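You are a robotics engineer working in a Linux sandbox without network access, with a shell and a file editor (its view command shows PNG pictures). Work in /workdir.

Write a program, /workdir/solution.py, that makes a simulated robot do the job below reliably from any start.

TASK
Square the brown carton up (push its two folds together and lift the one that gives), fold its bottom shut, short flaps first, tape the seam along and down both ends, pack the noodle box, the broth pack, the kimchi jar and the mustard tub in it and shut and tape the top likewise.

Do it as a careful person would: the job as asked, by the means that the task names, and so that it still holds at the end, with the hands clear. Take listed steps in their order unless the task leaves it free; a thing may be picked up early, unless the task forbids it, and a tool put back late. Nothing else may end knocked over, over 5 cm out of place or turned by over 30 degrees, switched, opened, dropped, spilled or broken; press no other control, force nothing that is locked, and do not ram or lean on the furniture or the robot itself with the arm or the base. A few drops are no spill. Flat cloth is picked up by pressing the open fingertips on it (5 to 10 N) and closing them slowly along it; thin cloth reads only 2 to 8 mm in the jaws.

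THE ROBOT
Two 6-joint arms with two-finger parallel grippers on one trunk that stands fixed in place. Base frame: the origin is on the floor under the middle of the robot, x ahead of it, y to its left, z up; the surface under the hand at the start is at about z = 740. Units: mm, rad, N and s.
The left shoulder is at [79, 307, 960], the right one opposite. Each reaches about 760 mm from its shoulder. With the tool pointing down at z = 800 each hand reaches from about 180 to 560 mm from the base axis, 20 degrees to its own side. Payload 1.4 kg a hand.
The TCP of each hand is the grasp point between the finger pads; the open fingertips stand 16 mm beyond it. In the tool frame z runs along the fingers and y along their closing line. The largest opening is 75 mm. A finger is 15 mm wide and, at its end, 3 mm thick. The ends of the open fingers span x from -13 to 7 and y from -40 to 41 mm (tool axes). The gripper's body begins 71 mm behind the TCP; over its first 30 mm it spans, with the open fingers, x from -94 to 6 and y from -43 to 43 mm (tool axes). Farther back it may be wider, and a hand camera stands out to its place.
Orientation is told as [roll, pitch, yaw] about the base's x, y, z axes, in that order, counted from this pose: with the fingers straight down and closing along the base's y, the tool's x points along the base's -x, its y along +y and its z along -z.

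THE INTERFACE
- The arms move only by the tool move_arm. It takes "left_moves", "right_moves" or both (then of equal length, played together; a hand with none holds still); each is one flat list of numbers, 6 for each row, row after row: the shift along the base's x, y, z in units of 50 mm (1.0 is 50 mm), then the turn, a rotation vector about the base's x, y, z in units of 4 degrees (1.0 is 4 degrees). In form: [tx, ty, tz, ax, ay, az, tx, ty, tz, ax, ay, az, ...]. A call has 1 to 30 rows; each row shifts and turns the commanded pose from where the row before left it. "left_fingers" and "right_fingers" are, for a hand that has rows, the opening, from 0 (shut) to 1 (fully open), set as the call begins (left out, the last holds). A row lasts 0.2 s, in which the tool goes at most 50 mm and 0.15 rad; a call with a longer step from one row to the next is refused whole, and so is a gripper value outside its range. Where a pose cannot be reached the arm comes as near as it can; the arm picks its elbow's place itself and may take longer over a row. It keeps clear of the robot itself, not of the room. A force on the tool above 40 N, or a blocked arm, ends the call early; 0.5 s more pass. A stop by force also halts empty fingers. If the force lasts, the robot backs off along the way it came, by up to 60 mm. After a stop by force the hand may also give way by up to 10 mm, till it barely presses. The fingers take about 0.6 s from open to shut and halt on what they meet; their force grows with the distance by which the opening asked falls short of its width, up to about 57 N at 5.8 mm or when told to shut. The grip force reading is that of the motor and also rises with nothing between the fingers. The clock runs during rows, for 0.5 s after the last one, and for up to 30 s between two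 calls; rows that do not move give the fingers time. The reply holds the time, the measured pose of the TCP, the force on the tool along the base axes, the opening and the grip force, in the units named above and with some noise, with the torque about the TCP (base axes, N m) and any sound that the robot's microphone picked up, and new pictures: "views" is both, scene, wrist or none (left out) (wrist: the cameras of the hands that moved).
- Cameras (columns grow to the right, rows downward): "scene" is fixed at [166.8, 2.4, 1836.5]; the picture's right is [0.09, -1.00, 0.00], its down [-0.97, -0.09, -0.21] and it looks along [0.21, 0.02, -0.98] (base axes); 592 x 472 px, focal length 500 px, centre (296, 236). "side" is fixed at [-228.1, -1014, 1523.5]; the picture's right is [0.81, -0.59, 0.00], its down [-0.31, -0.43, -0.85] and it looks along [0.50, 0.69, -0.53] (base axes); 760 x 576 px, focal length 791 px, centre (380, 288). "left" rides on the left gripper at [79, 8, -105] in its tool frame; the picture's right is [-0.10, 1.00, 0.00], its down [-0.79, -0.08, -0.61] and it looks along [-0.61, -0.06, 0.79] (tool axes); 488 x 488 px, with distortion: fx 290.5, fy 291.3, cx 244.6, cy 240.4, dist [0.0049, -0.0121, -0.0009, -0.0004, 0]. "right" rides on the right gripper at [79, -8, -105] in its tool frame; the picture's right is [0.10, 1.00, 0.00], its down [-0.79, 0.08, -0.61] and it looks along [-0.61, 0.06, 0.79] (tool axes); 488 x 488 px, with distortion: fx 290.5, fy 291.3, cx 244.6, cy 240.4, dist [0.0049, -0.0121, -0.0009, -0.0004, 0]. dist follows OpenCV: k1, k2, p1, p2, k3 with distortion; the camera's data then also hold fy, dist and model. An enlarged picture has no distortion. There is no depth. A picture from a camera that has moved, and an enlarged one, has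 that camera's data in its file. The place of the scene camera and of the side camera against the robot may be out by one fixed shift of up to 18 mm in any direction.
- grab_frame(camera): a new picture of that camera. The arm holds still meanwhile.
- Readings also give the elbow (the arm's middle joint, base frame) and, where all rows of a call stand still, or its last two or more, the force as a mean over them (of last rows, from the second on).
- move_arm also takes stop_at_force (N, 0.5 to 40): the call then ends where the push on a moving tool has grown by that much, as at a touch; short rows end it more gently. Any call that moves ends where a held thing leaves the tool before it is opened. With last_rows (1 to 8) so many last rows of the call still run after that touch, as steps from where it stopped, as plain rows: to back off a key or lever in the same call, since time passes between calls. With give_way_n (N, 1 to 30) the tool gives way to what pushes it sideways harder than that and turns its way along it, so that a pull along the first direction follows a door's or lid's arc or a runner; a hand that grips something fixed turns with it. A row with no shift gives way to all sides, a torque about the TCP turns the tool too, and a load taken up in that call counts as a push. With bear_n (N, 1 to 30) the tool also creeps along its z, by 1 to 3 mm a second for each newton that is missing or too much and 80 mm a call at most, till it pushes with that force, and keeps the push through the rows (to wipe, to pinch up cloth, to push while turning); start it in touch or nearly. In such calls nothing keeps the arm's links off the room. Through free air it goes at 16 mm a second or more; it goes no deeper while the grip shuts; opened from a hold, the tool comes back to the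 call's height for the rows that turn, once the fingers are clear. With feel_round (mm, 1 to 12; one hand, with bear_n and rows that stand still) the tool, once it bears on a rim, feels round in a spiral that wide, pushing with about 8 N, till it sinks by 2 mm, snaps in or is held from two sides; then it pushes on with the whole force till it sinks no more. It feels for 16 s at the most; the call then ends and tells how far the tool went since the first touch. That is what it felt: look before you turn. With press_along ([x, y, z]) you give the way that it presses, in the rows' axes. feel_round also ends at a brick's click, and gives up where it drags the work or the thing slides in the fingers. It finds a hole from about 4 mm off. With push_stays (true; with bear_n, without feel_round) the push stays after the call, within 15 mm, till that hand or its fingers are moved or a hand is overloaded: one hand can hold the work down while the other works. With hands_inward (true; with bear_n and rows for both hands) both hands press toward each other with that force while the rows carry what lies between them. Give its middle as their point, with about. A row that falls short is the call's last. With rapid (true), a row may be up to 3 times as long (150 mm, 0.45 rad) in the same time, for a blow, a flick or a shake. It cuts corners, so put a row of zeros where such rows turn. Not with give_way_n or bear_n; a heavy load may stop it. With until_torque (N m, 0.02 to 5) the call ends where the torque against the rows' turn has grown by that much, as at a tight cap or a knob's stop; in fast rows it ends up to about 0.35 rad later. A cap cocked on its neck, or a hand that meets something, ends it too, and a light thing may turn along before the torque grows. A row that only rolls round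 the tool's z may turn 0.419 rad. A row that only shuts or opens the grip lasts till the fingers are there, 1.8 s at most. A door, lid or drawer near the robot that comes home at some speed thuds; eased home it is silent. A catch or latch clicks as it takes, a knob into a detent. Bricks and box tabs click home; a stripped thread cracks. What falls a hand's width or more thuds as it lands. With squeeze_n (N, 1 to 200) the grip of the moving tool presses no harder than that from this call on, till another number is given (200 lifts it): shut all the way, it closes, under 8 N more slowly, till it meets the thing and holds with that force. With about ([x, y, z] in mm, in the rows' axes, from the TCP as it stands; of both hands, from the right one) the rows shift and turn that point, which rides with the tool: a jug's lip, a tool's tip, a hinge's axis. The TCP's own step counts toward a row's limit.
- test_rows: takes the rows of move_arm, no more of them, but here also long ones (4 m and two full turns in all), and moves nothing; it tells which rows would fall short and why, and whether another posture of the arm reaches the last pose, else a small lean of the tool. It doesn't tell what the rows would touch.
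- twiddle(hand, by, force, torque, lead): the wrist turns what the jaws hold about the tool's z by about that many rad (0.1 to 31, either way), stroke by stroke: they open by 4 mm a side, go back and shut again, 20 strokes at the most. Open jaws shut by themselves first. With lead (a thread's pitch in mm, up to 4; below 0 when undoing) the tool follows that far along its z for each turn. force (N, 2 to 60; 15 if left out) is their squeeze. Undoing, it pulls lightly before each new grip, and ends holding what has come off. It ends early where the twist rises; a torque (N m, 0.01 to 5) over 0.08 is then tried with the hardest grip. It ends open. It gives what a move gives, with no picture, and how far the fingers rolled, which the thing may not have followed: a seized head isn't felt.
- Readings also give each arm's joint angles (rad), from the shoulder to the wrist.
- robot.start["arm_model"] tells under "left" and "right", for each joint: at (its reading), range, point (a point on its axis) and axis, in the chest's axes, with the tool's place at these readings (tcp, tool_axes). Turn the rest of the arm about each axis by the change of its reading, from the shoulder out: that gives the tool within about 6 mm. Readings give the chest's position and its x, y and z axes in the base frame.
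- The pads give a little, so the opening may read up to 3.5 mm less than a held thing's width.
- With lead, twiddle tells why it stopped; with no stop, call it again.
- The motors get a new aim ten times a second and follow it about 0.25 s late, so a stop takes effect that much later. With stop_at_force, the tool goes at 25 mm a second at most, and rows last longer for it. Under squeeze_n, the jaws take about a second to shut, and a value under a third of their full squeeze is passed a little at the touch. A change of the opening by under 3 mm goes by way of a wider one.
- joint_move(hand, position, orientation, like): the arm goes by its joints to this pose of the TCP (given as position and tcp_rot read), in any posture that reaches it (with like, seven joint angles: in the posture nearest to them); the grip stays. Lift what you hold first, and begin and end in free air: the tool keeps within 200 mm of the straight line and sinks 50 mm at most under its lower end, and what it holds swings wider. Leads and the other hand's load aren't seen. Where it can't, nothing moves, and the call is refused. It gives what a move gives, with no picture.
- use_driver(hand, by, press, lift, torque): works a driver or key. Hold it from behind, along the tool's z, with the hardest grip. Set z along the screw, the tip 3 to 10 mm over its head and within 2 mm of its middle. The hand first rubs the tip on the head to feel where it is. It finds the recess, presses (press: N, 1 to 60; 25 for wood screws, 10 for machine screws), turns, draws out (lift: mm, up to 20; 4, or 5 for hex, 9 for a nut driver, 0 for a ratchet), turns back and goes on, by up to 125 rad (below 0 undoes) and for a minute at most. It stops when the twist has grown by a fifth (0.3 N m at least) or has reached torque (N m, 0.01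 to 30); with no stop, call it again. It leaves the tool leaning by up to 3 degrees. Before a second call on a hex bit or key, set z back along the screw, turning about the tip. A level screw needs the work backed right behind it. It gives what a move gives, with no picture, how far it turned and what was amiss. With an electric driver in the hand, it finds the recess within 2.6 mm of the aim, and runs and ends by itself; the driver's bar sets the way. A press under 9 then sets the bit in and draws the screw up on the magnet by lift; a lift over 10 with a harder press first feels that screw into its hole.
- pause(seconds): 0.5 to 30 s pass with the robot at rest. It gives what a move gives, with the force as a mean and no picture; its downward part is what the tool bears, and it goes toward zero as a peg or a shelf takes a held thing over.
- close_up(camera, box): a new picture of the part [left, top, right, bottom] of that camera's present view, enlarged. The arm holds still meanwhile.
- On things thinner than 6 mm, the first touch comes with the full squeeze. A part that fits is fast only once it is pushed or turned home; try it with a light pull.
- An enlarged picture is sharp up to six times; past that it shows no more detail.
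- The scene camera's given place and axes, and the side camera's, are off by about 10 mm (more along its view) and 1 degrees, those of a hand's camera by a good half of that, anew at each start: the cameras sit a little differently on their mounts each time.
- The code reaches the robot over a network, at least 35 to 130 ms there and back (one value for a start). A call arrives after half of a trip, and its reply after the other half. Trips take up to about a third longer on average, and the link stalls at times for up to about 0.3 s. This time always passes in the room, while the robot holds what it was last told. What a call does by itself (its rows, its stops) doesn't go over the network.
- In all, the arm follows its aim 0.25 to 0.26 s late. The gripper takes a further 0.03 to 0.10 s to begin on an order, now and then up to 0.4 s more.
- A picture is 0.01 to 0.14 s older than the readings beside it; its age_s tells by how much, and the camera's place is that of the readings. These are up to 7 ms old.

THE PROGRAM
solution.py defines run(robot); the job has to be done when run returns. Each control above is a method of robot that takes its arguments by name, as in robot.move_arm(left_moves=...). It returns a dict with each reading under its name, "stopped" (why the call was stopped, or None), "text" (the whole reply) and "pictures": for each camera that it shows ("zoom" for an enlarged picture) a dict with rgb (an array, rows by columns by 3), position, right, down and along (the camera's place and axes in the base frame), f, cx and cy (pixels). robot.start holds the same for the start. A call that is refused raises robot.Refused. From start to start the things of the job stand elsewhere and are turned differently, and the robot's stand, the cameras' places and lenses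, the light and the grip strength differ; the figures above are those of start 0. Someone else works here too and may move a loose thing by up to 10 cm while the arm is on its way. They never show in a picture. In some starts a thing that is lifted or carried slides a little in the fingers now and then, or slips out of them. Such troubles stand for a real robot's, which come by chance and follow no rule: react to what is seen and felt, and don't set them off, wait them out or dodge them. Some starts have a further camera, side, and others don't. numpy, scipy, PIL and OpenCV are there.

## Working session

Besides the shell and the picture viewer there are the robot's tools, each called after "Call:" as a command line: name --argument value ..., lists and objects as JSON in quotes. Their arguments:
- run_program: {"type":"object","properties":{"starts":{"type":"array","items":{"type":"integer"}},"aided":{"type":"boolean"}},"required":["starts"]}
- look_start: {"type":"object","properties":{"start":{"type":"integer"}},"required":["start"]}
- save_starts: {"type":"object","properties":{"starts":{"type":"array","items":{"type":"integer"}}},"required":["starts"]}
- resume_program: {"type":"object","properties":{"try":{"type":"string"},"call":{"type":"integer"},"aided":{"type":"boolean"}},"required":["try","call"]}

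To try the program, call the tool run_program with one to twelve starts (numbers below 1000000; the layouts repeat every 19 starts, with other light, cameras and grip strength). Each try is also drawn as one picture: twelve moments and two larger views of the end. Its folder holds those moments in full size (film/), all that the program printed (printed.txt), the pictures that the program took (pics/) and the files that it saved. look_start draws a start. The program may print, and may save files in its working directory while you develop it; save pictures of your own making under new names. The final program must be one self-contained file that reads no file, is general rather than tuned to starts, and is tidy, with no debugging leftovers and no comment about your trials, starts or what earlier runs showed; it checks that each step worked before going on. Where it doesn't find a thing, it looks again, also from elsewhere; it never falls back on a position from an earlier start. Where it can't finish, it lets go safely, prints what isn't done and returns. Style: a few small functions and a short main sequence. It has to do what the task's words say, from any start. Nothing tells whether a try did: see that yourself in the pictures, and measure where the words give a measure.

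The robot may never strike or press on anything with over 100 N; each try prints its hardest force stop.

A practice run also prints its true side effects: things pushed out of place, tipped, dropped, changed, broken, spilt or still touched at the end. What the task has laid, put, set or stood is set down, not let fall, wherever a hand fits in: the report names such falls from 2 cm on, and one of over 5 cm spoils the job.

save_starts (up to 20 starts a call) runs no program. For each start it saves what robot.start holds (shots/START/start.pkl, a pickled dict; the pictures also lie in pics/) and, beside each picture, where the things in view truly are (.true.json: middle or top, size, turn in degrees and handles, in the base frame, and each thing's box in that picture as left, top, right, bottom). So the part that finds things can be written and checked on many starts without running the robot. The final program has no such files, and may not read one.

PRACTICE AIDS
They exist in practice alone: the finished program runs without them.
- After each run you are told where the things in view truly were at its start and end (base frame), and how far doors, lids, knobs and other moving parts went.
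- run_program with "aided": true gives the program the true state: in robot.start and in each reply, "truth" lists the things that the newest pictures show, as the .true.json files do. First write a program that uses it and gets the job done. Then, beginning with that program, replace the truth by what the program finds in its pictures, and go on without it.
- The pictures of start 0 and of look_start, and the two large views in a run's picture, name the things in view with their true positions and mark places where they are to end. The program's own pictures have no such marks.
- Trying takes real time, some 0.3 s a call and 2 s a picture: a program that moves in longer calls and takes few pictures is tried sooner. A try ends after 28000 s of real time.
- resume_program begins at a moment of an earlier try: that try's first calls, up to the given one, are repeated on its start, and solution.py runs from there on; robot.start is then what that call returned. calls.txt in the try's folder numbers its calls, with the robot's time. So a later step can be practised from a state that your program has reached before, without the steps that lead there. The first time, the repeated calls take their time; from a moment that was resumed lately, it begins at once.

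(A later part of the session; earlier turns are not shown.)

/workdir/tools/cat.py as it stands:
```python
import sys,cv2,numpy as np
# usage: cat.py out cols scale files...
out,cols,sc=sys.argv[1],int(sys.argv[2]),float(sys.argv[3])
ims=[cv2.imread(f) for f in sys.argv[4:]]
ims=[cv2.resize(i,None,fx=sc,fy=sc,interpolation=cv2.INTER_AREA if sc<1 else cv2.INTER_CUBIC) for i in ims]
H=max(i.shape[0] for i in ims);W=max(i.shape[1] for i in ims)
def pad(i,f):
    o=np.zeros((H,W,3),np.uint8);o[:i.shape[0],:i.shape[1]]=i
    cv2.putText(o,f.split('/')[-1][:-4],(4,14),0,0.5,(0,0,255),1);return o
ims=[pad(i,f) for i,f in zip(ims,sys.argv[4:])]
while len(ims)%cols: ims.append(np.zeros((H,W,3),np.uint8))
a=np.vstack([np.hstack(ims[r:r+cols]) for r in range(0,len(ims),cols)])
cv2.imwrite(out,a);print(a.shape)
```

Call:
run_program --starts '[7]'

```text
start 7: the program ran to its end; ended at 52 s after 40 calls; force stops 0; side effects: none; picture: runs/003_start7/film.png
truly, at the start (base frame, mm): noodle box middle [385.0, 100.0, 757.0], turned -2.0 degrees; brown carton inside top [400.0, -175.0, 818.0], turned -90.0 degrees; broth pack middle [310.0, -22.0, 772.0], turned 151.0 degrees; kimchi jar middle [523.0, 57.0, 770.0], turned 16.0 degrees; mustard tub middle [563.0, 163.0, 760.0], turned 17.0 degrees; brown carton front bottom flap middle [356.0, -175.0, 742.0], turned to 0.0 degrees (shut 90.0, open 0.0); brown carton left bottom flap middle [360.0, -140.0, 748.0], turned to 0.0 degrees (shut 90.0, open 0.0); brown carton back bottom flap middle [356.0, -325.0, 751.0], turned to 0.0 degrees (shut 90.0, open 0.0); tie ring middle [358.0, 435.0, 746.0], turned -45.0 degrees; brown carton left wall middle [450.0, -140.0, 748.0], turned to 2.0 degrees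 (shut 90.0, open 0.0); brown carton right bottom flap middle [360.0, -360.0, 744.0], turned to -0.0 degrees (shut 90.0, open 0.0); brown carton back wall middle [450.0, -325.0, 751.0], turned to 178.0 degrees (shut 90.0, open 0.0); brown carton right wall middle [450.0, -360.0, 744.0], turned to 2.0 degrees (shut 90.0, open 0.0); splash pan middle [375.0, 260.0, 749.0], turned -78.0 degrees; brown carton left top flap middle [540.0, -140.0, 748.0], turned to 0.0 degrees (shut 90.0, open 0.0); brown carton front top flap middle [544.0, -175.0, 742.0], turned to 0.0 degrees (shut 90.0, open 0.0)
truly, at the end (base frame, mm): brown carton middle [450.0, -175.0, 742.0], turned -90.0 degrees; noodle box middle [385.0, 100.0, 757.0], turned -2.0 degrees; brown carton inside top [400.0, -175.0, 819.0], turned -90.0 degrees; broth pack middle [310.0, -22.0, 772.0], turned 151.0 degrees; kimchi jar middle [523.0, 57.0, 770.0], turned 16.0 degrees; mustard tub middle [563.0, 163.0, 760.0], turned 17.0 degrees; brown carton left bottom flap middle [360.0, -140.0, 748.0], turned to 0.4 degrees (shut 90.0, open 0.0); brown carton front bottom flap middle [356.0, -175.0, 742.0], turned to -0.0 degrees (shut 90.0, open 0.0); brown carton left wall middle [450.0, -140.0, 748.0], turned to 2.0 degrees (shut 90.0, open 0.0); brown carton back bottom flap middle [356.0, -325.0, 751.0], turned to 0.0 degrees (shut 90.0, open 0.0); brown carton right bottom flap middle [360.0, -360.0, 744.0], turned to -0.0 degrees (shut 90.0, open 0.0); brown carton back wall middle [450.0, -325.0, 751.0], turned to 178.0 degrees (shut 90.0, open 0.0); brown carton left top flap middle [540.0, -140.0, 748.0], turned to 0.0 degrees (shut 90.0, open 0.0); brown carton front top flap middle [544.0, -175.0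, 742.0], turned to 0.0 degrees (shut 90.0, open 0.0); brown carton right wall middle [450.0, -360.0, 744.0], turned to 2.0 degrees (shut 90.0, open 0.0); tie ring middle [358.0, 435.0, 746.0], turned -45.0 degrees
truly, parts that move: brown carton front bottom flap turns from 90 (shut) to 0 (open) degrees: 0 at the start, 0 to 0 on the way, -0 at the end; brown carton left bottom flap turns from 90 (shut) to 0 (open) degrees: 0 at the start, 0 to 0.4 on the way, 0.4 at the end; brown carton back bottom flap turns from 90 (shut) to 0 (open) degrees: 0 at the start, 0 to 0 on the way, 0 at the end; brown carton left wall turns from 90 (shut) to 0 (open) degrees: 2 at the start, 2 to 2 on the way, 2 at the end; brown carton right bottom flap turns from 90 (shut) to 0 (open) degrees: -0 at the start, -0 to -0 on the way, -0 at the end; brown carton back wall turns from 90 (shut) to 0 (open) degrees: 178 at the start, 178 to 178 on the way, 178 at the end; brown carton right wall turns from 90 (shut) to 0 (open) degrees: 2 at the start, 2 to 2 on the way, 2 at the end; brown carton left top flap turns from 90 (shut) to 0 (open) degrees: 0 at the start, 0 to 0 on the way, 0 at the end
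-369.8, 969.8]
right_tcp_rot: [0.002, 0.004, -0.003]
right_force: [0.1, -0.2, -0.5]
right_torque: [0.03, 0.01, -0.04]
right_grip_width: 0.0
right_grasp_force: 36.8
right_joint angles: [-0.222, 0.182, 0.0, 1.667, 1.295, 1.571, -0.218]
right_elbow: [125.9, -315.1, 1220.0]
right joints allow a turn about the tool's z of: [2.443, -1.92]
chest position: [0.2, -0.0, 959.9]
chest axes: [[1.0, 0.0, 0.0], [0.0, 1.0, 0.0], [0.0, 0.0, 1.0]]
31.5 [328.1, -369.5, 970.2] [0.009, 0.0, 1.044] [2.0, 0.0, 0.5] [0.0, 0.0, 0.02] 0.0 None
36.0 [329.2, -369.4, 970.7] [0.003, 0.002, -0.937] [0.7, -0.3, -0.5] [-0.02, 0.03, 0.02] 75.0 None
38.1 [328.9, -369.2, 971.4] [0.006, 0.0, -0.941] [-0.5, 1.1, -1.4] [0.0, 0.02, 0.02] 0.0 None
{'stopped': None, 'text': 'right hand would fall short: row 1 (row 1: joint 4 at its end (1 is at the shoulder); short by 263.0 mm and 0.0 rad; no clear posture reaches the last pose from here)', 'right hand would fall short': 'row 1 (row 1: joint 4 at its end (1 is at the shoulder); short by 263.0 mm and 0.0 rad; no clear posture reaches the last pose from here)', 'pictures': {}}
40.5 [325.8, -171.4, 931.2] [0.003, 0.0, -0.314] [-0.6, -0.9, -0.9] [-0.01, -0.07, -0.01] 0.0 None
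t: 48.1
left_position: [286.0, 425.2, 1003.6]
left_tcp_rot: [0.008, -0.002, 0.002]
left_force: [-0.1, 0.7, -0.5]
left_torque: [0.02, 0.02, -0.02]
left_grip_width: 75.0
left_grasp_force: 0.0
left_joint angles: [-0.431, 0.096, 0.0, 1.632, 1.408, 1.578, -0.429]
left_elbow: [100.9, 318.9, 1223.0]
right_position: [328.3, -169.4, 766.2]
right_tcp_rot: [0.007, 0.002, -0.316]
right_force: [1.6, 0.0, 2.9]
right_torque: [0.01, -0.03, -0.03]
right_grip_width: 0.0
right_grasp_force: 36.9
right_joint angles: [0.358, 0.534, 0.0, 2.075, 0.529, 1.564, 0.674]
right_elbow: [205.0, -245.9, 1186.9]
right joints allow a turn about the tool's z of: [1.396, -2.793]
chest position: [0.2, -0.0, 959.9]
chest axes: [[1.0, 0.0, 0.0], [0.0, 1.0, 0.0], [0.0, 0.0, 1.0]]
stopped in row 18 (right hand): the force on the tool changed by as much as was asked; the commanded pose now lies on the row's line, as far along as the tool got
48.9 [328.3, -169.4, 766.2] [0.007, 0.002, -0.316] [1.4, -0.2, 1.8] [-0.02, 0.0, -0.02] 0.0 None
49.7 [328.3, -169.4, 766.2] [0.007, 0.002, -0.316] [0.6, -0.8, 2.5] [0.01, -0.04, 0.02] 0.0 None
50.6 [328.3, -169.4, 766.2] [0.007, 0.002, -0.316] [0.7, 0.1, 2.1] [0.0, -0.02, 0.03] 0.0 None
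52.0 [327.3, -171.1, 864.3] [0.007, 0.002, -0.318] [0.3, 0.5, -0.7] [0.01, -0.06, -0.03] 0.0 None
```

```bash
cd /workdir; d=$(ls -d runs/* | tail -1); cat $d/printed.txt; python3 tools/cat.py view/a.png 2 0.9 $d/pics/*zoom*.png
```

```text
/workdir/runs/003_start7 ['.link', 'solution.py', 'printed.txt', 'pics']
['Refused', 'start']
0.0 [328.2, -220.0, 988.6] [0.003, -0.002, 0.002] [0.4, 0.0, 0.5] [-0.03, -0.02, -0.01] 75.0 None
0.8 [328.3, -220.0, 988.6] [0.005, -0.002, 0.002] [1.0, 0.4, 0.5] [0.02, 0.01, -0.01] 75.0 None
1.6 [328.3, -220.0, 988.6] [0.005, -0.002, 0.002] [-0.4, -0.8, 0.0] [-0.01, -0.02, 0.05] 75.0 None
2.4 [328.3, -220.0, 988.6] [0.005, -0.002, 0.002] [0.0, 0.4, -0.1] [0.03, 0.04, 0.0] 75.0 None
3.7 [330.1, -220.0, 889.6] [0.005, -0.005, 0.002] [-0.9, 0.0, -0.5] [-0.01, 0.02, -0.01] 75.0 None
4.5 [329.9, -220.1, 889.7] [0.005, -0.003, 0.002] [0.3, -0.8, -0.1] [0.01, 0.02, 0.03] 75.0 None
5.9 [330.8, -218.3, 988.5] [0.004, -0.002, 0.003] [-1.4, -0.5, -0.2] [-0.02, -0.03, 0.0] 75.0 None
6.8 [331.1, -218.3, 988.6] [0.005, -0.004, 0.003] [-0.5, 0.1, -0.5] [0.01, 0.01, 0.0] 75.0 None
8.2 [328.7, -219.2, 889.3] [0.005, -0.005, 0.002] [0.1, 0.2, 0.7] [-0.01, 0.02, 0.02] 75.0 None
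9.0 [328.5, -219.2, 889.3] [0.005, -0.003, 0.002] [-0.4, -0.1, 0.5] [0.04, 0.02, 0.01] 75.0 None
10.4 [329.6, -219.3, 988.7] [0.004, 0.0, 0.002] [-0.4, 0.4, -0.4] [0.0, -0.01, -0.02] 75.0 None
11.2 [329.7, -219.1, 988.6] [0.004, -0.002, 0.002] [-0.7, -0.1, -0.7] [0.02, 0.01, -0.02] 75.0 None
12.6 [328.4, -119.4, 988.5] [0.007, -0.004, 0.003] [-1.1, -1.2, -0.7] [0.0, 0.0, 0.02] 75.0 None
13.9 [325.0, -219.7, 987.1] [0.003, 0.0, 0.0] [1.8, 0.2, 0.6] [0.01, 0.04, 0.03] 75.0 None
15.3 [326.5, -119.0, 988.3] [0.009, -0.004, 0.003] [-1.7, -0.7, -0.5] [-0.02, 0.02, 0.03] 75.0 None
16.7 [329.5, -220.6, 988.5] [0.004, 0.0, 0.0] [0.7, 0.4, 0.2] [0.0, 0.02, -0.01] 75.0 None
18.1 [427.7, -222.0, 988.3] [0.005, -0.009, 0.0] [-2.4, -0.3, -0.6] [-0.01, -0.04, -0.01] 75.0 None
19.5 [327.1, -221.9, 989.2] [0.005, -0.004, 0.0] [1.1, 0.7, 0.1] [-0.05, 0.0, -0.02] 75.0 None
20.9 [426.0, -217.3, 988.9] [0.005, -0.009, 0.0] [-1.9, 0.6, -1.1] [-0.02, -0.01, -0.01] 75.0 None
22.3 [327.7, -218.7, 989.0] [0.003, -0.002, 0.002] [0.9, 0.0, 1.2] [-0.03, 0.03, -0.01] 75.0 None
23.1 [328.3, -218.9, 990.9] [0.005, -0.003, 0.002] [1.3, 0.5, 1.1] [-0.02, -0.04, -0.03] 75.0 None
23.9 [328.5, -219.0, 993.2] [0.005, -0.003, 0.002] [-0.9, -0.2, -0.9] [-0.01, -0.03, -0.03] 75.0 None
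24.6 [328.9, -218.8, 994.8] [0.005, -0.005, 0.0] [0.9, 0.5, -0.5] [0.01, -0.03, 0.0] 75.0 None
25.4 [329.3, -218.9, 996.7] [0.005, -0.007, 0.0] [-1.2, -0.1, -1.3] [-0.01, -0.02, 0.0] 75.0 None
26.2 [328.6, -219.0, 998.5] [0.006, -0.005, 0.001] [-0.6, -1.3, 0.1] [-0.02, -0.03, 0.03] 75.0 None
27.0 [329.1, -218.9, 1000.6] [0.005, -0.007, 0.002] [-1.4, 0.2, -0.9] [0.02, -0.02, 0.0] 75.0 None
t: 28.8
left_position: [286.0, 425.2, 1003.7]
left_tcp_rot: [0.008, -0.002, 0.002]
left_force: [0.1, -0.8, -0.8]
left_torque: [-0.01, -0.01, -0.02]
left_grip_width: 75.0
left_grasp_force: 0.0
left_joint angles: [-0.431, 0.096, 0.0, 1.632, 1.408, 1.578, -0.429]
left_elbow: [100.9, 318.9, 1223.0]
right_position: [327.2, -369.8, 969.8]
right_tcp_rot: [0.002, 0.004, -0.003]
right_force: [0.1, -0.2, -0.5]
right_torque: [0.03, 0.01, -0.04]
right_grip_width: 0.0
right_grasp_force: 36.8
right_joint angles: [-0.222, 0.182, 0.0, 1.667, 1.295, 1.571, -0.218]
right_elbow: [125.9, -315.1, 1220.0]
right joints allow a turn about the tool's z of: [2.443, -1.92]
chest position: [0.2, -0.0, 959.9]
chest axes: [[1.0, 0.0, 0.0], [0.0, 1.0, 0.0], [0.0, 0.0, 1.0]]
31.5 [328.1, -369.5, 970.2] [0.009, 0.0, 1.044] [2.0, 0.0, 0.5] [0.0, 0.0, 0.02] 0.0 None
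36.0 [329.2, -369.4, 970.7] [0.003, 0.002, -0.937] [0.7, -0.3, -0.5] [-0.02, 0.03, 0.02] 75.0 None
38.1 [328.9, -369.2, 971.4] [0.006, 0.0, -0.941] [-0.5, 1.1, -1.4] [0.0, 0.02, 0.02] 0.0 None
{'stopped': None, 'text': 'right hand would fall short: row 1 (row 1: joint 4 at its end (1 is at the shoulder); short by 263.0 mm and 0.0 rad; no clear posture reaches the last pose from here)', 'right hand would fall short': 'row 1 (row 1: joint 4 at its end (1 is at the shoulder); short by 263.0 mm and 0.0 rad; no clear posture reaches the last pose from here)', 'pictures': {}}
40.5 [325.8, -171.4, 931.2] [0.003, 0.0, -0.314] [-0.6, -0.9, -0.9] [-0.01, -0.07, -0.01] 0.0 None
t: 48.1
left_position: [286.0, 425.2, 1003.6]
left_tcp_rot: [0.008, -0.002, 0.002]
left_force: [-0.1, 0.7, -0.5]
left_torque: [0.02, 0.02, -0.02]
left_grip_width: 75.0
left_grasp_force: 0.0
left_joint angles: [-0.431, 0.096, 0.0, 1.632, 1.408, 1.578, -0.429]
left_elbow: [100.9, 318.9, 1223.0]
right_position: [328.3, -169.4, 766.2]
right_tcp_rot: [0.007, 0.002, -0.316]
right_force: [1.6, 0.0, 2.9]
right_torque: [0.01, -0.03, -0.03]
right_grip_width: 0.0
right_grasp_force: 36.9
right_joint angles: [0.358, 0.534, 0.0, 2.075, 0.529, 1.564, 0.674]
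right_elbow: [205.0, -245.9, 1186.9]
right joints allow a turn about the tool's z of: [1.396, -2.793]
chest position: [0.2, -0.0, 959.9]
chest axes: [[1.0, 0.0, 0.0], [0.0, 1.0, 0.0], [0.0, 0.0, 1.0]]
stopped in row 18 (right hand): the force on the tool changed by as much as was asked; the commanded pose now lies on the row's line, as far along as the tool got
48.9 [328.3, -169.4, 766.2] [0.007, 0.002, -0.316] [1.4, -0.2, 1.8] [-0.02, 0.0, -0.02] 0.0 None
49.7 [328.3, -169.4, 766.2] [0.007, 0.002, -0.316] [0.6, -0.8, 2.5] [0.01, -0.04, 0.02] 0.0 None
50.6 [328.3, -169.4, 766.2] [0.007, 0.002, -0.316] [0.7, 0.1, 2.1] [0.0, -0.02, 0.03] 0.0 None
52.0 [327.3, -171.1, 864.3] [0.007, 0.002, -0.318] [0.3, 0.5, -0.7] [0.01, -0.06, -0.03] 0.0 None
(1036, 1368, 3)
```

View /workdir/view/a.png

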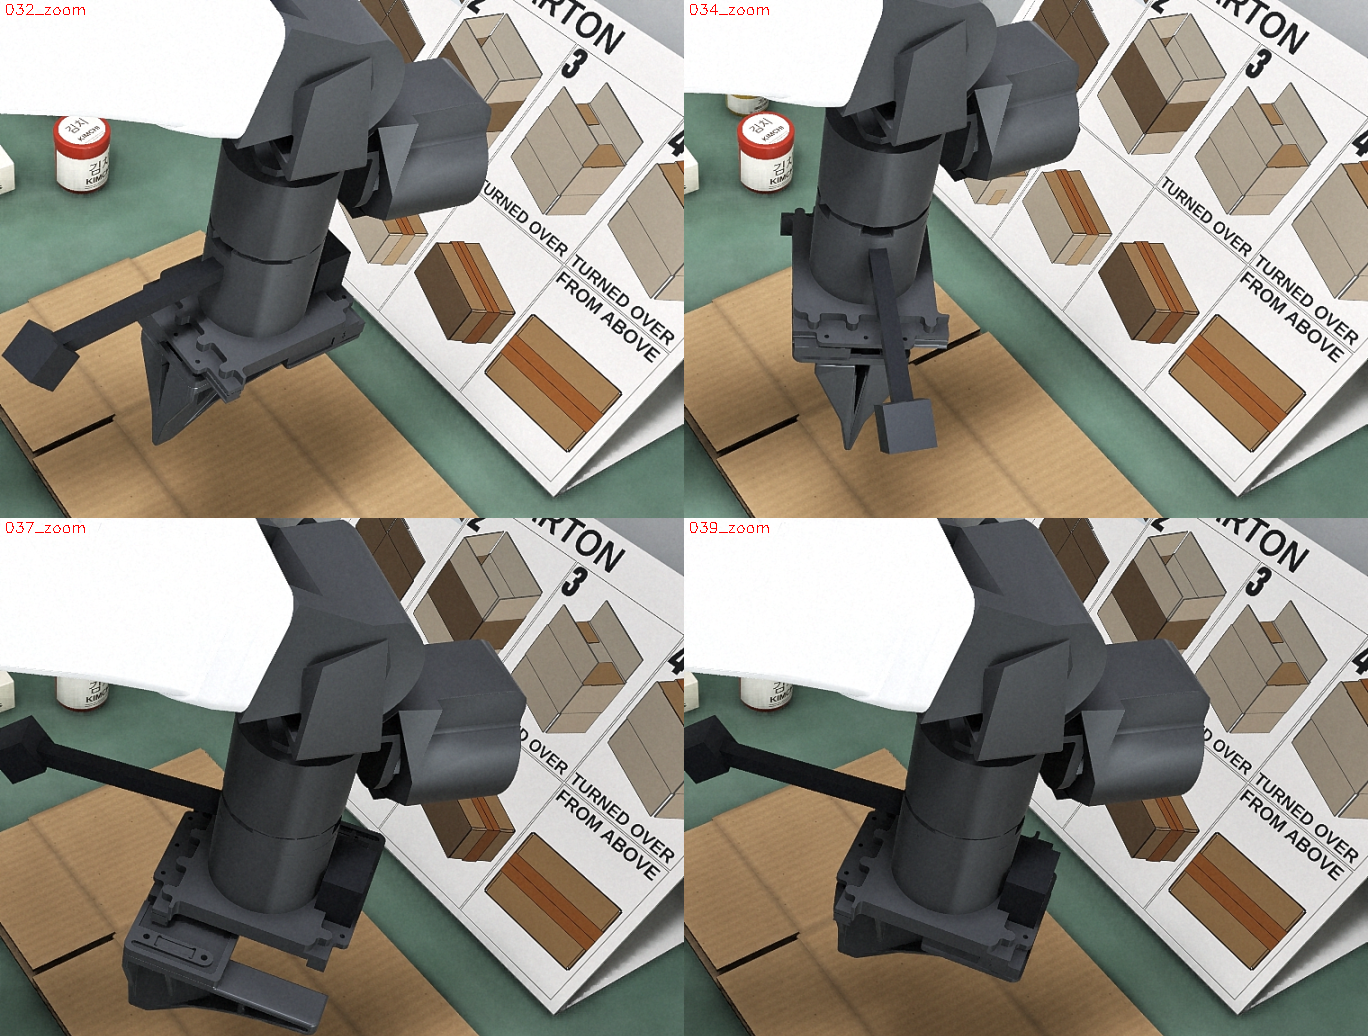

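```bash
cd /workdir; mkdir -p src
cat > src/kin.py <<'E'
import numpy as np
import cv2
from scipy.spatial.transform import Rotation

TABLE = 740.0
X, Y, Z = np.eye(3)
DOWN = np.diag([-1.0, 1.0, -1.0])
RAD = np.pi / 180


def vec(*a):
    return np.array(a, float)


def unit(v):
    return np.asarray(v, float) / np.linalg.norm(v)


def turn(axis, deg):
    return Rotation.from_rotvec(unit(axis) * deg * RAD).as_matrix()


def rotvec(R):
    return Rotation.from_matrix(R).as_rotvec()


def aim(z, x):
    """Tool axes with the fingers along z and the camera's side toward x."""
    z = unit(z)
    x = unit(x - np.dot(x, z) * z)
    return np.column_stack([x, np.cross(z, x), z])


LIMITS = np.array([[-2.58, 3.02], [-1.536, 2.06], [0.035, 3.054], [-1.536, 1.536], [0.035, 3.107], [-2.06, 2.06]])


def joints(side, p, R):
    """The six joint angles for a tool pose (elbow up), or None if it is out of reach."""
    s = 1.0 if side == 'right' else -1.0
    w = p - R @ vec(44.0, 0, 166.3) - vec(60, -300 * s, 960)
    az = np.arctan2(w[1], w[0])
    L = turn(Z, -az / RAD) @ R
    pitch = np.arctan2(L[0, 2], L[2, 2]) % (2 * np.pi)
    r = np.hypot(w[0], w[1]) - 20 - 73.9 * np.sin(pitch)
    h = w[2] - 73.9 * np.cos(pitch)
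    c = (r * r + h * h - 264.0 ** 2 - 252.2 ** 2) / (2 * 264.0 * 252.2)
    if abs(c) > 1:
        return None
    bend = np.arccos(c)
    q2 = np.arctan2(r, h) - np.arctan2(252.2 * np.sin(bend), 264.0 + 252.2 * np.cos(bend))
    q3 = bend + 0.240
    across = vec(np.cos(pitch), 0, -np.sin(pitch))
    roll = np.arctan2(across @ L[:, 1], across @ L[:, 0])
    return vec(s * az, q2, q3, pitch - q2 - q3, np.pi / 2 + s * np.arcsin(L[1, 2]), -s * roll)


def slack(side, p, R):
    """How far (rad) the tightest joint is from its end at this pose; below 0: out of reach."""
    q = joints(side, p, R)
    if q is None:
        return -1.0
    return min((q - LIMITS[:, 0]).min(), (LIMITS[:, 1] - q).min(), q[2] - 0.45)
E
cat > tools/chk.py <<'E'
import sys,pickle; sys.path.insert(0,'src')
from kin import *
d=pickle.load(open('shots/0/start.pkl','rb'))
def fk(side,q):
    m=d['arm_model'][side]; p=np.array(m['tcp']);R=np.array(m['tool_axes']).T
    q=np.insert(q,2,0)
    for i in range(6,-1,-1):
        if i==2: continue
        T=turn(m['axis'][i],(q[i]-m['at'][i])/RAD); c=np.array(m['point'][i]); p=c+T@(p-c); R=T@R
    u,_,vt=np.linalg.svd(R)
    return p+vec(0,0,960),u@vt
rng=np.random.default_rng(0)
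np.set_printoptions(precision=3,suppress=True)
for side in('left','right'):
  for k in range(4):
    q=vec(0,.4,1.6,.3,1.57,0)+rng.uniform(-.7,.7,6)
    print(side,q,joints(side,*fk(side,q))-q)
E
python3 tools/chk.py
```

```text
left [ 0.192  0.078  0.957 -0.377  2.009  0.578] [-0.     0.001 -0.002  0.001 -0.875  0.   ]
left [ 0.149  0.721  1.661  0.909  2.012 -0.696] [ 0.     0.    -0.    -0.    -0.883 -0.   ]
left [ 0.5   -0.253  1.922 -0.154  2.078  0.058] [-0.     0.    -0.001  0.    -1.015 -0.   ]
left [-0.28   0.292  0.94  -0.226  1.809  0.206] [-0.     0.001 -0.002  0.001 -0.476 -0.   ]
right [0.162 0.237 2.296 0.973 1.83  0.211] [ 0.     0.    -0.    -0.    -0.518  0.   ]
right [ 0.264  0.244  1.089  0.61   1.605 -0.266] [ 0.     0.001 -0.001  0.    -0.07   0.   ]
right [-0.02   0.945  2.208  0.101  1.67  -0.249] [ 0.     0.    -0.     0.    -0.199  0.   ]
right [0.132 0.173 1.448 0.846 1.188 0.172] [ 0.     0.    -0.001  0.     0.765 -0.   ]
```

```bash
cd /workdir; sed -i 's|np.pi / 2 + s \* np.arcsin|np.pi / 2 - s * np.arcsin|' src/kin.py; python3 tools/chk.py | tail -3
cat > src/motion.py <<'E'


class Failed(Exception):
    """A step of the job could not be done."""


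class Hand:
    def __init__(self, rig, side):
        self.rig, self.side = rig, side
        self.p, self.R = self.at, self.axes
        self.opening = 1.0

    def read(self, name):
        return np.array(self.rig.last[self.side + '_' + name], float)

    @property
    def at(self):
        return self.read('position')

    @property
    def axes(self):
        return Rotation.from_euler('xyz', self.read('tcp_rot')).as_matrix() @ DOWN

    @property
    def force(self):
        return self.read('force')

    @property
    def width(self):
        return float(self.read('grip_width'))

    def go(self, *poses, fingers=None, **options):
        return self.rig.play({self: list(poses)}, {self: fingers}, **options)

    def shift(self, d, **options):
        return self.go((self.p + d, self.R), **options)

    def grip(self, opening, rows=4, **options):
        return self.go(*[(self.p, self.R)] * rows, fingers=opening, **options)


class Rig:
    def __init__(self, robot):
        self.robot, self.last = robot, robot.start
        self.left, self.right = Hand(self, 'left'), Hand(self, 'right')

    def play(self, paths, fingers=None, speed=200.0, spin=35.0, **options):
        """Play the hands' poses together (speed in mm/s, spin in degrees/s). True if nothing stopped them."""
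        tracks = self.tracks(paths, speed, spin)
        count = len(next(iter(tracks.values()))) - 1
        for first in range(0, count, 30):
            call = dict(options)
            for hand, track in tracks.items():
                part = track[first:first + 31]
                call[hand.side + '_moves'] = [float(v) for (p0, R0), (p1, R1) in zip(part, part[1:])
                                              for v in np.r_[(p1 - p0) / 50, rotvec(R1 @ R0.T) / (4 * RAD)]]
                if fingers and fingers.get(hand) is not None:
                    hand.opening = float(np.clip(fingers[hand], 0, 1))
                    call[hand.side + '_fingers'] = hand.opening
            self.last = self.robot.move_arm(**call)
            stopped = self.last['stopped']
            for hand, track in tracks.items():
                part = track[first:first + 31]
                hand.p, hand.R = self.where_stopped(hand, part, stopped) if stopped else part[-1]
            TRACE(self, list(tracks))
            if stopped:
                return False
        return True

    @staticmethod
    def tracks(paths, speed, spin):
        tracks = {hand: [(hand.p, hand.R)] for hand in paths}
        for k in range(max(map(len, paths.values()))):
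            legs = {hand: (tracks[hand][-1], path[min(k, len(path) - 1)]) for hand, path in paths.items()}
            rows = max(max(np.linalg.norm(p1 - p0) / (0.2 * speed), np.linalg.norm(rotvec(R1 @ R0.T)) / (0.2 * spin * RAD))
                       for (p0, R0), (p1, R1) in legs.values())
            rows = max(1, int(np.ceil(rows - 1e-6)))
            for hand, ((p0, R0), (p1, R1)) in legs.items():
                w = rotvec(R1 @ R0.T)
                tracks[hand] += [(p0 + (p1 - p0) * t, Rotation.from_rotvec(w * t).as_matrix() @ R0)
                                 for t in np.arange(1, rows + 1) / rows]
        return tracks

    @staticmethod
    def where_stopped(hand, track, why):
        """The point of the track that lies nearest to where the tool is."""
        best = None
        for (p0, R0), (p1, R1) in zip(track, track[1:]):
            w = rotvec(R1 @ R0.T)
            step = np.r_[p1 - p0, 150 * w]
            gone = np.r_[hand.at - p0, 150 * rotvec(hand.axes @ R0.T)]
            t = np.clip(gone @ step / max(step @ step, 1e-9), 0, 1)
            miss = np.linalg.norm(gone - t * step)
            if best is None or miss < best[0]:
                best = miss, p0 + t * (p1 - p0), Rotation.from_rotvec(w * t).as_matrix() @ R0
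        return best[1:]
E
cat > src/dev.py <<'E'


# ---- development helpers
import json, pickle
np.set_printoptions(precision=1, suppress=True, linewidth=200)
_LOG = open('log.txt', 'a')
def log(*a):
    print(*a, file=_LOG, flush=True)
def TRACE(rig, hands):
    r = rig.last
    s = ' | '.join('%s p%s e%s er%.1f F%s w%.1f sl%.2f' % (h.side[0], np.round(h.at).astype(int), np.round(h.at - h.p), np.linalg.norm(rotvec(h.axes @ h.R.T)) / RAD, np.round(h.force), h.width, slack(h.side, h.p, h.R)) for h in hands)
    log('  t%.1f' % r['t'], s, ('STOP ' + str(r['stopped'])[:110]) if r['stopped'] else '')
    extra = [l for l in r['text'].split('\n') if any(k in l for k in ('sound', 'short', 'heard', 'slid', 'click', 'thud'))]
    if extra: log('     !', ' / '.join(extra)[:250])
TRUTH = {}
def truth(r):
    T = {t['name'].replace('brown carton ', ''): t for t in r.get('truth', [])}
    TRUTH.update(T)
    return T
def tlog(T, tag=''):
    s = []
    for n in ('right wall', 'left wall', 'back wall'):
        if n in T: s.append('%s=%.0f' % (n[0] + 'W', T[n]['now']))
    for e in ('bottom', 'top'):
        for n in ('left', 'right', 'front', 'back'):
            k = '%s %s flap' % (n, e)
            if k in T: s.append('%s=%.0f' % (n[0] + e[0].upper(), T[k]['now']))
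    for k in T:
        if k in ('brown carton', 'red tape gun'): s.append('%s %s yaw%s tilt%s' % (k, T[k]['centre'], T[k]['yaw'], T[k]['tilt']))
        elif 'tape' in k or 'strip' in k: s.append(str(T[k]))
    log('TRUTH', tag, ' '.join(s))
def snap(rig, tag, cam='side', box=None):
    r = rig.robot.grab_frame(camera=cam) if box is None else rig.robot.close_up(camera=cam, box=[float(b) for b in box])
    pic = r['pictures']['zoom' if box is not None else cam]
    snap.n += 1
    cv2.imwrite('s%02d_%s.png' % (snap.n, tag), pic['rgb'][..., ::-1])
    T = truth(r); tlog(T, tag)
    return T, pic
snap.n = 0
def _proj(pic, P):
    d = np.asarray(P, float) - pic['position']
    return vec(pic['cx'] + pic['f'] * (d @ pic['right']) / (d @ pic['along']), pic['cy'] + pic['f'] * (d @ pic['down']) / (d @ pic['along']))
_CAMS = {}
def zoom(rig, tag, P, size=250, cam='side'):
    if cam not in _CAMS:
        _CAMS[cam] = rig.robot.start['pictures'].get(cam) or rig.robot.grab_frame(camera=cam)['pictures'][cam]
    pic = _CAMS[cam]
    c = _proj(pic, P); h = size * pic['f'] / ((np.asarray(P) - pic['position']) @ pic['along'])
    H, W = pic['rgb'].shape[:2]; hw, hh = min(h * W / H, W / 2), min(h, H / 2)
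    c = np.clip(c, [hw, hh], [W - hw, H - hh])
    return snap(rig, tag, cam, [c[0] - hw, c[1] - hh, c[0] + hw, c[1] + hh])
E
cat > build.sh <<'E'
#!/bin/bash
# build.sh files... : concatenates src files into solution.py
cd /workdir; cat src/kin.py src/motion.py src/dev.py "$@" > solution.py; python3 -m py_compile solution.py; rm -rf __pycache__
E
chmod +x build.sh
cat > last.sh <<'E'
#!/bin/bash
# last.sh [cols] [scale] : log and montage of the newest run
cd /workdir; d=${D:-$(ls -d runs/* | tail -1)}; echo $d; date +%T; [ -z "$Q" ] && cat $d/log.txt | tail -${N:-70}; python3 tools/cat.py view/a.png ${1:-3} ${2:-0.7} $d/s[0-9]*.png
E
chmod +x last.sh
mkdir -p exp; cat > exp/e1.py <<'E'

def run(robot):
    rig = Rig(robot); L, R = rig.left, rig.right
    # start 7: folds at y=-65 and y=-435, x=450
    x = 450.
    RL = turn(X, -35) @ DOWN   # left fingers lean, tip toward -y
    RR = turn(X, 35) @ DOWN
    def tip(P, Rm): return (np.array(P, float) - Rm @ vec(-3, 0, 16), Rm)
    rig.play({L: [tip((x, -45, 900), RL)], R: [tip((x, -455, 900), RR)]}, {L: 0, R: 0})
    rig.play({L: [tip((x, -45, 770), RL)], R: [tip((x, -455, 770), RR)]})
    for h in (L, R):
        h.shift(-40 * Z, speed=20, stop_at_force=4)
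        h.shift(2 * Z)
    zoom(rig, 'down', (x, -250, 800))
    L.shift(-18 * Y, speed=30)
    R.shift(40 * Y, speed=20, stop_at_force=5)
    zoom(rig, 'touch', (x, -250, 800))
    p0 = R.p.copy()
    for a in (8, 20, 40, 60, 90, 110):
        a0 = getattr(run, 'a', 0); run.a = a
        R.go(*[(p0 + vec(0, 150 * (1 - np.cos(b * RAD)) + 2, 150 * np.sin(b * RAD)), RR) for b in np.linspace(a0, a, 5)[1:]], speed=50)
        zoom(rig, 'a%d' % a, (x, -250, 800))
    R.shift(vec(0, -100, 60))
    zoom(rig, 'free', (x, -250, 800))
E
./build.sh exp/e1.py
```

```text
right [ 0.264  0.244  1.089  0.61   1.605 -0.266] [ 0.     0.001 -0.001  0.     0.     0.   ]
right [-0.02   0.945  2.208  0.101  1.67  -0.249] [ 0.  0. -0.  0.  0.  0.]
right [0.132 0.173 1.448 0.846 1.188 0.172] [ 0.     0.    -0.001  0.     0.    -0.   ]
```

Call:
run_program --starts '[7]' --aided true

```text
start 7: the program ran to its end; ended at 28 s after 24 calls; force stops 0; side effects: none; picture: runs/004_start7/film.png
truly, at the start (base frame, mm): noodle box middle [385.0, 100.0, 757.0], turned -2.0 degrees; brown carton inside top [400.0, -175.0, 818.0], turned -90.0 degrees; broth pack middle [310.0, -22.0, 772.0], turned 151.0 degrees; kimchi jar middle [523.0, 57.0, 770.0], turned 16.0 degrees; mustard tub middle [563.0, 163.0, 760.0], turned 17.0 degrees; brown carton front bottom flap middle [356.0, -175.0, 742.0], turned to 0.0 degrees (shut 90.0, open 0.0); brown carton left bottom flap middle [360.0, -140.0, 748.0], turned to 0.0 degrees (shut 90.0, open 0.0); brown carton back bottom flap middle [356.0, -325.0, 751.0], turned to 0.0 degrees (shut 90.0, open 0.0); tie ring middle [358.0, 435.0, 746.0], turned -45.0 degrees; brown carton left wall middle [450.0, -140.0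, 748.0], turned to 2.0 degrees (shut 90.0, open 0.0); brown carton right bottom flap middle [360.0, -360.0, 744.0], turned to -0.0 degrees (shut 90.0, open 0.0); brown carton back wall middle [450.0, -325.0, 751.0], turned to 178.0 degrees (shut 90.0, open 0.0); brown carton right wall middle [450.0, -360.0, 744.0], turned to 2.0 degrees (shut 90.0, open 0.0); splash pan middle [375.0, 260.0, 749.0], turned -78.0 degrees; brown carton left top flap middle [540.0, -140.0, 748.0], turned to 0.0 degrees (shut 90.0, open 0.0); brown carton front top flap middle [544.0, -175.0, 742.0], turned to 0.0 degrees (shut 90.0, open 0.0)
truly, at the end (base frame, mm): noodle box middle [385.0, 101.0, 757.0], turned -2.0 degrees; brown carton inside top [403.0, -158.0, 818.0], turned -91.0 degrees; broth pack middle [309.0, -19.0, 772.0], turned 153.0 degrees; kimchi jar middle [523.0, 57.0, 770.0], turned 16.0 degrees; mustard tub middle [563.0, 163.0, 760.0], turned 17.0 degrees; brown carton left wall middle [453.0, -123.0, 748.0], turned to 2.0 degrees (shut 90.0, open 0.0); brown carton left bottom flap middle [363.0, -122.0, 748.0], turned to 0.0 degrees (shut 90.0, open 0.0); splash pan middle [375.0, 260.0, 749.0], turned -78.0 degrees; brown carton back wall middle [450.0, -308.0, 751.0], turned to 178.0 degrees (shut 90.0, open 0.0); brown carton front bottom flap middle [359.0, -157.0, 742.0], turned to 0.0 degrees (shut 90.0, open 0.0); brown carton back bottom flap middle [356.0, -307.0, 751.0], turned to 0.0 degrees (shut 90.0, open 0.0); brown carton left top flap middle [543.0, -125.0, 748.0], turned to 0.0 degrees (shut 90.0, open 0.0); brown carton right wall middle [450.0, -344.0, 744.0], turned to 2.0 degrees (shut 90.0, open 0.0); brown carton right bottom flap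 middle [360.0, -342.0, 744.0], turned to 0.0 degrees (shut 90.0, open 0.0); brown carton back top flap middle [544.0, -310.0, 751.0], turned to 0.0 degrees (shut 90.0, open 0.0); brown carton front top flap middle [546.0, -160.0, 742.0], turned to -0.0 degrees (shut 90.0, open 0.0)
truly, parts that move: brown carton front bottom flap turns from 90 (shut) to 0 (open) degrees: 0 at the start, 0 to 0 on the way, 0 at the end; brown carton left bottom flap turns from 90 (shut) to 0 (open) degrees: 0 at the start, 0 to 0 on the way, 0 at the end; brown carton back bottom flap turns from 90 (shut) to 0 (open) degrees: 0 at the start, 0 to 0 on the way, 0 at the end; brown carton left wall turns from 90 (shut) to 0 (open) degrees: 2 at the start, 2 to 2 on the way, 2 at the end; brown carton right bottom flap turns from 90 (shut) to 0 (open) degrees: -0 at the start, -0 to -0 on the way, 0 at the end; brown carton back wall turns from 90 (shut) to 0 (open) degrees: 178 at the start, 178 to 178 on the way, 178 at the end; brown carton right wall turns from 90 (shut) to 0 (open) degrees: 2 at the start, 2 to 2 on the way, 2 at the end; brown carton left top flap turns from 90 (shut) to 0 (open) degrees: 0 at the start, 0 to 0 on the way, 0 at the end
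```

```bash
cd /workdir; ./last.sh
```

```text
runs/004_start7
19:03:31
  t2.6 l p[409  72 933] e[-38. 108.  20.] er8.4 F[ 1. -1.  0.] w0.0 sl0.57 | r p[ 418 -405  932] e[-29.  59.  19.] er8.6 F[-1.  2. -0.] w0.0 sl-1.00 
     ! right hand out of reach, approached as far as the arm can: row 10 (row 10: joint 4 at its end (1 is at the shoulder); short by 5.0 mm and 0.017 rad)
  t4.0 l p[411  72 806] e[-36. 108.  23.] er8.4 F[-1. -0.  0.] w0.0 sl0.81 | r p[ 419 -405  802] e[-28.  59.  19.] er8.7 F[ 1. -1. -0.] w0.0 sl-0.03 
  t6.1 l p[411  69 785] e[-36. 105.   2.] er7.3 F[ 1. -1.  0.] w0.0 sl0.81 STOP stopped in row 7 (left hand): the force on the tool changed by as much as was asked; the commanded pose now li
  t6.9 l p[410  70 786] e[-37. 106.   1.] er7.9 F[ 0. -1. -1.] w0.0 sl0.81 
  t9.4 r p[ 418 -404  763] e[-30.  60.  20.] er8.6 F[-0. -0.  2.] w0.0 sl0.06 
  t10.2 r p[ 418 -405  764] e[-30.  59.  18.] er8.6 F[-0.  0.  1.] w0.0 sl0.06 
TRUTH down rW=2 lW=2 bW=178 lB=0 rB=-0 fB=-0 bB=0 rT=-0 bT=0 red tape gun [459.0, -543.0, 769.0] yaw6.0 tilt0
  t11.6 l p[410  51 788] e[-37. 105.   3.] er8.1 F[-0.  1.  1.] w0.0 sl0.74 
  t14.5 r p[ 418 -368  763] e[-29.  56.  18.] er8.9 F[ 0. -0.  1.] w0.0 sl0.27 STOP stopped in row 10 (right hand): the force on the tool changed by as much as was asked; the commanded pose now 
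TRUTH touch rW=2 lW=2 bW=178 lB=0 rB=0 fB=0 bB=0 rT=0 bT=0 red tape gun [459.0, -543.0, 769.0] yaw6.0 tilt0
  t16.0 r p[ 419 -364  782] e[-28.  57.  16.] er9.0 F[ 1. -0. -0.] w0.0 sl0.24 
TRUTH a8 rW=2 lW=2 bW=178 lB=0 rB=0 fB=0 bB=0 rT=0 bT=0 red tape gun [459.0, -543.0, 769.0] yaw6.0 tilt0
  t17.5 r p[ 418 -357  812] e[-29.  56.  15.] er8.7 F[-0. -1.  0.] w0.0 sl0.19 
TRUTH a20 rW=2 lW=2 bW=178 lB=0 rB=0 fB=0 bB=0 rT=0 bT=0 red tape gun [459.0, -543.0, 769.0] yaw6.0 tilt0
  t19.8 r p[ 418 -332  859] e[-29.  55.  17.] er8.8 F[ 0.  0. -1.] w0.0 sl0.16 
TRUTH a40 rW=2 lW=2 bW=178 lB=0 rB=0 fB=0 bB=0 lT=0 rT=0 bT=0
  t22.1 r p[ 418 -293  891] e[-29.  55.  16.] er8.8 F[0. 0. 0.] w0.0 sl0.17 
TRUTH a60 rW=2 lW=2 bW=178 lB=0 rB=0 fB=0 bB=0 lT=0 rT=0 bT=0
  t24.4 r p[ 418 -216  913] e[-29.  57.  18.] er8.8 F[ 1. -0. -0.] w0.0 sl0.30 
TRUTH a90 rW=2 lW=2 bW=178 lB=0 rB=0 fB=0 bB=0 lT=0 fT=-0 bT=0
  t26.8 r p[ 419 -164  904] e[-28.  56.  18.] er8.5 F[1. 0. 0.] w0.0 sl0.44 
TRUTH a110 rW=2 lW=2 bW=178 lB=0 rB=0 fB=0 bB=0 lT=0 fT=-0 bT=0
  t28.2 r p[ 417 -265  963] e[-30.  55.  17.] er8.7 F[-1.  0. -1.] w0.0 sl-0.01 
TRUTH free rW=2 lW=2 bW=178 lB=0 rB=0 fB=0 bB=0 lT=0 fT=-0 bT=0
(1209, 1596, 3)
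```

View /workdir/view/a.png

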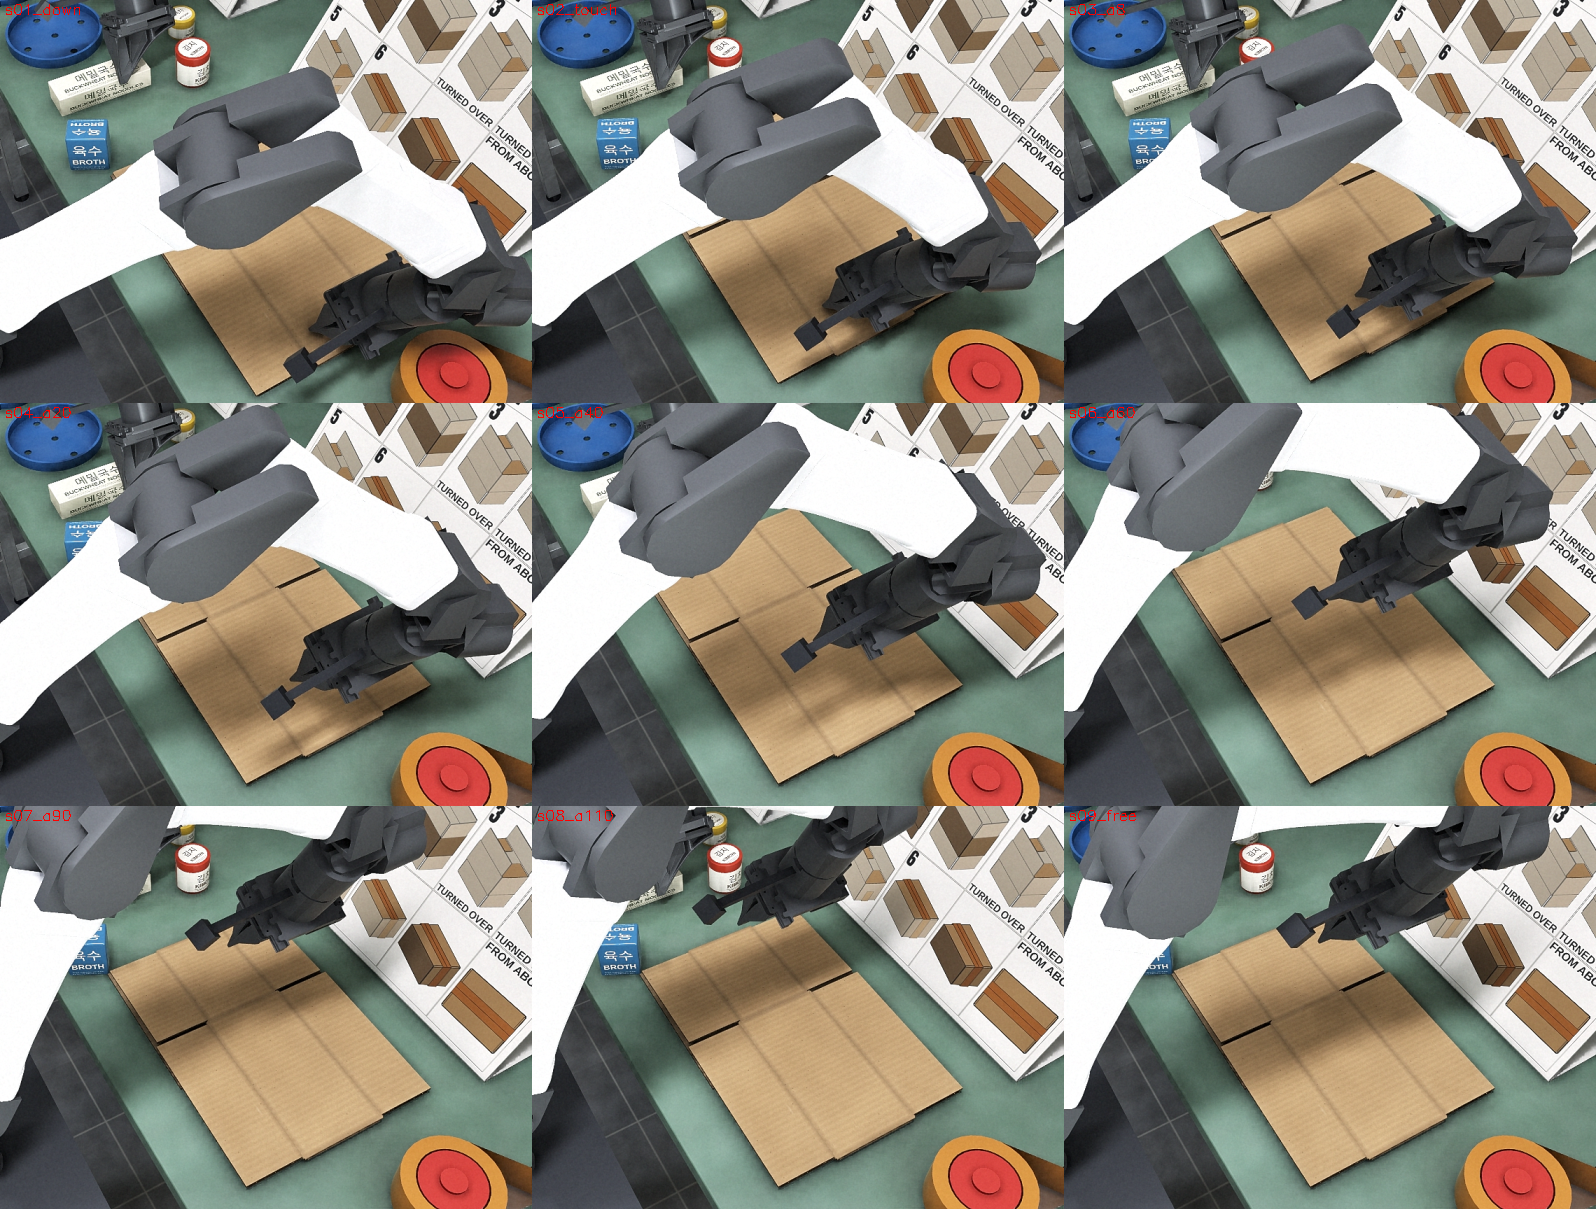

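```bash
cd /workdir
python3 - <<'E'
s=open('src/motion.py').read()
s=s.replace("""            stopped = self.last['stopped']
""","""            stopped = self.last['stopped'] or 'out of reach' in self.last['text']
""")
open('src/motion.py','w').write(s)
E
cat > exp/e1.py <<'E'

def tip(P, Rm): return (np.array(P, float) - Rm @ vec(-3, 0, 16), Rm)
def run(robot):
    rig = Rig(robot); L, R = rig.left, rig.right
    # start 6: folds at y=75 and y=-295, x=395
    x = 395.
    RL = aim((0.25, -0.55, -0.8), -X)
    RR = aim((0.25, 0.55, -0.8), -X)
    C = (x, -100, 820)
    rig.play({L: [tip((x, 95, 900), RL)], R: [tip((x, -315, 900), RR)]}, {L: 0, R: 0})
    rig.play({L: [tip((x, 95, 770), RL)], R: [tip((x, -315, 770), RR)]})
    for h in (L, R):
        h.shift(-40 * Z, speed=20, stop_at_force=4)
        h.shift(2 * Z)
    zoom(rig, 'down', C)
    L.shift(-18 * Y, speed=30)
    R.shift(40 * Y, speed=20, stop_at_force=5)
    zoom(rig, 'touch', C)
    p0 = R.p.copy()
    for a in (8, 20, 40, 60, 90, 110):
        a0 = getattr(run, 'a', 0); run.a = a
        R.go(*[(p0 + vec(0, 150 * (1 - np.cos(b * RAD)) + 2, 150 * np.sin(b * RAD)), RR) for b in np.linspace(a0, a, 5)[1:]], speed=50)
        zoom(rig, 'a%d' % a, C)
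    R.shift(vec(0, -100, 60))
    zoom(rig, 'free', C)
E
./build.sh exp/e1.py
```

```text
(no output)
```

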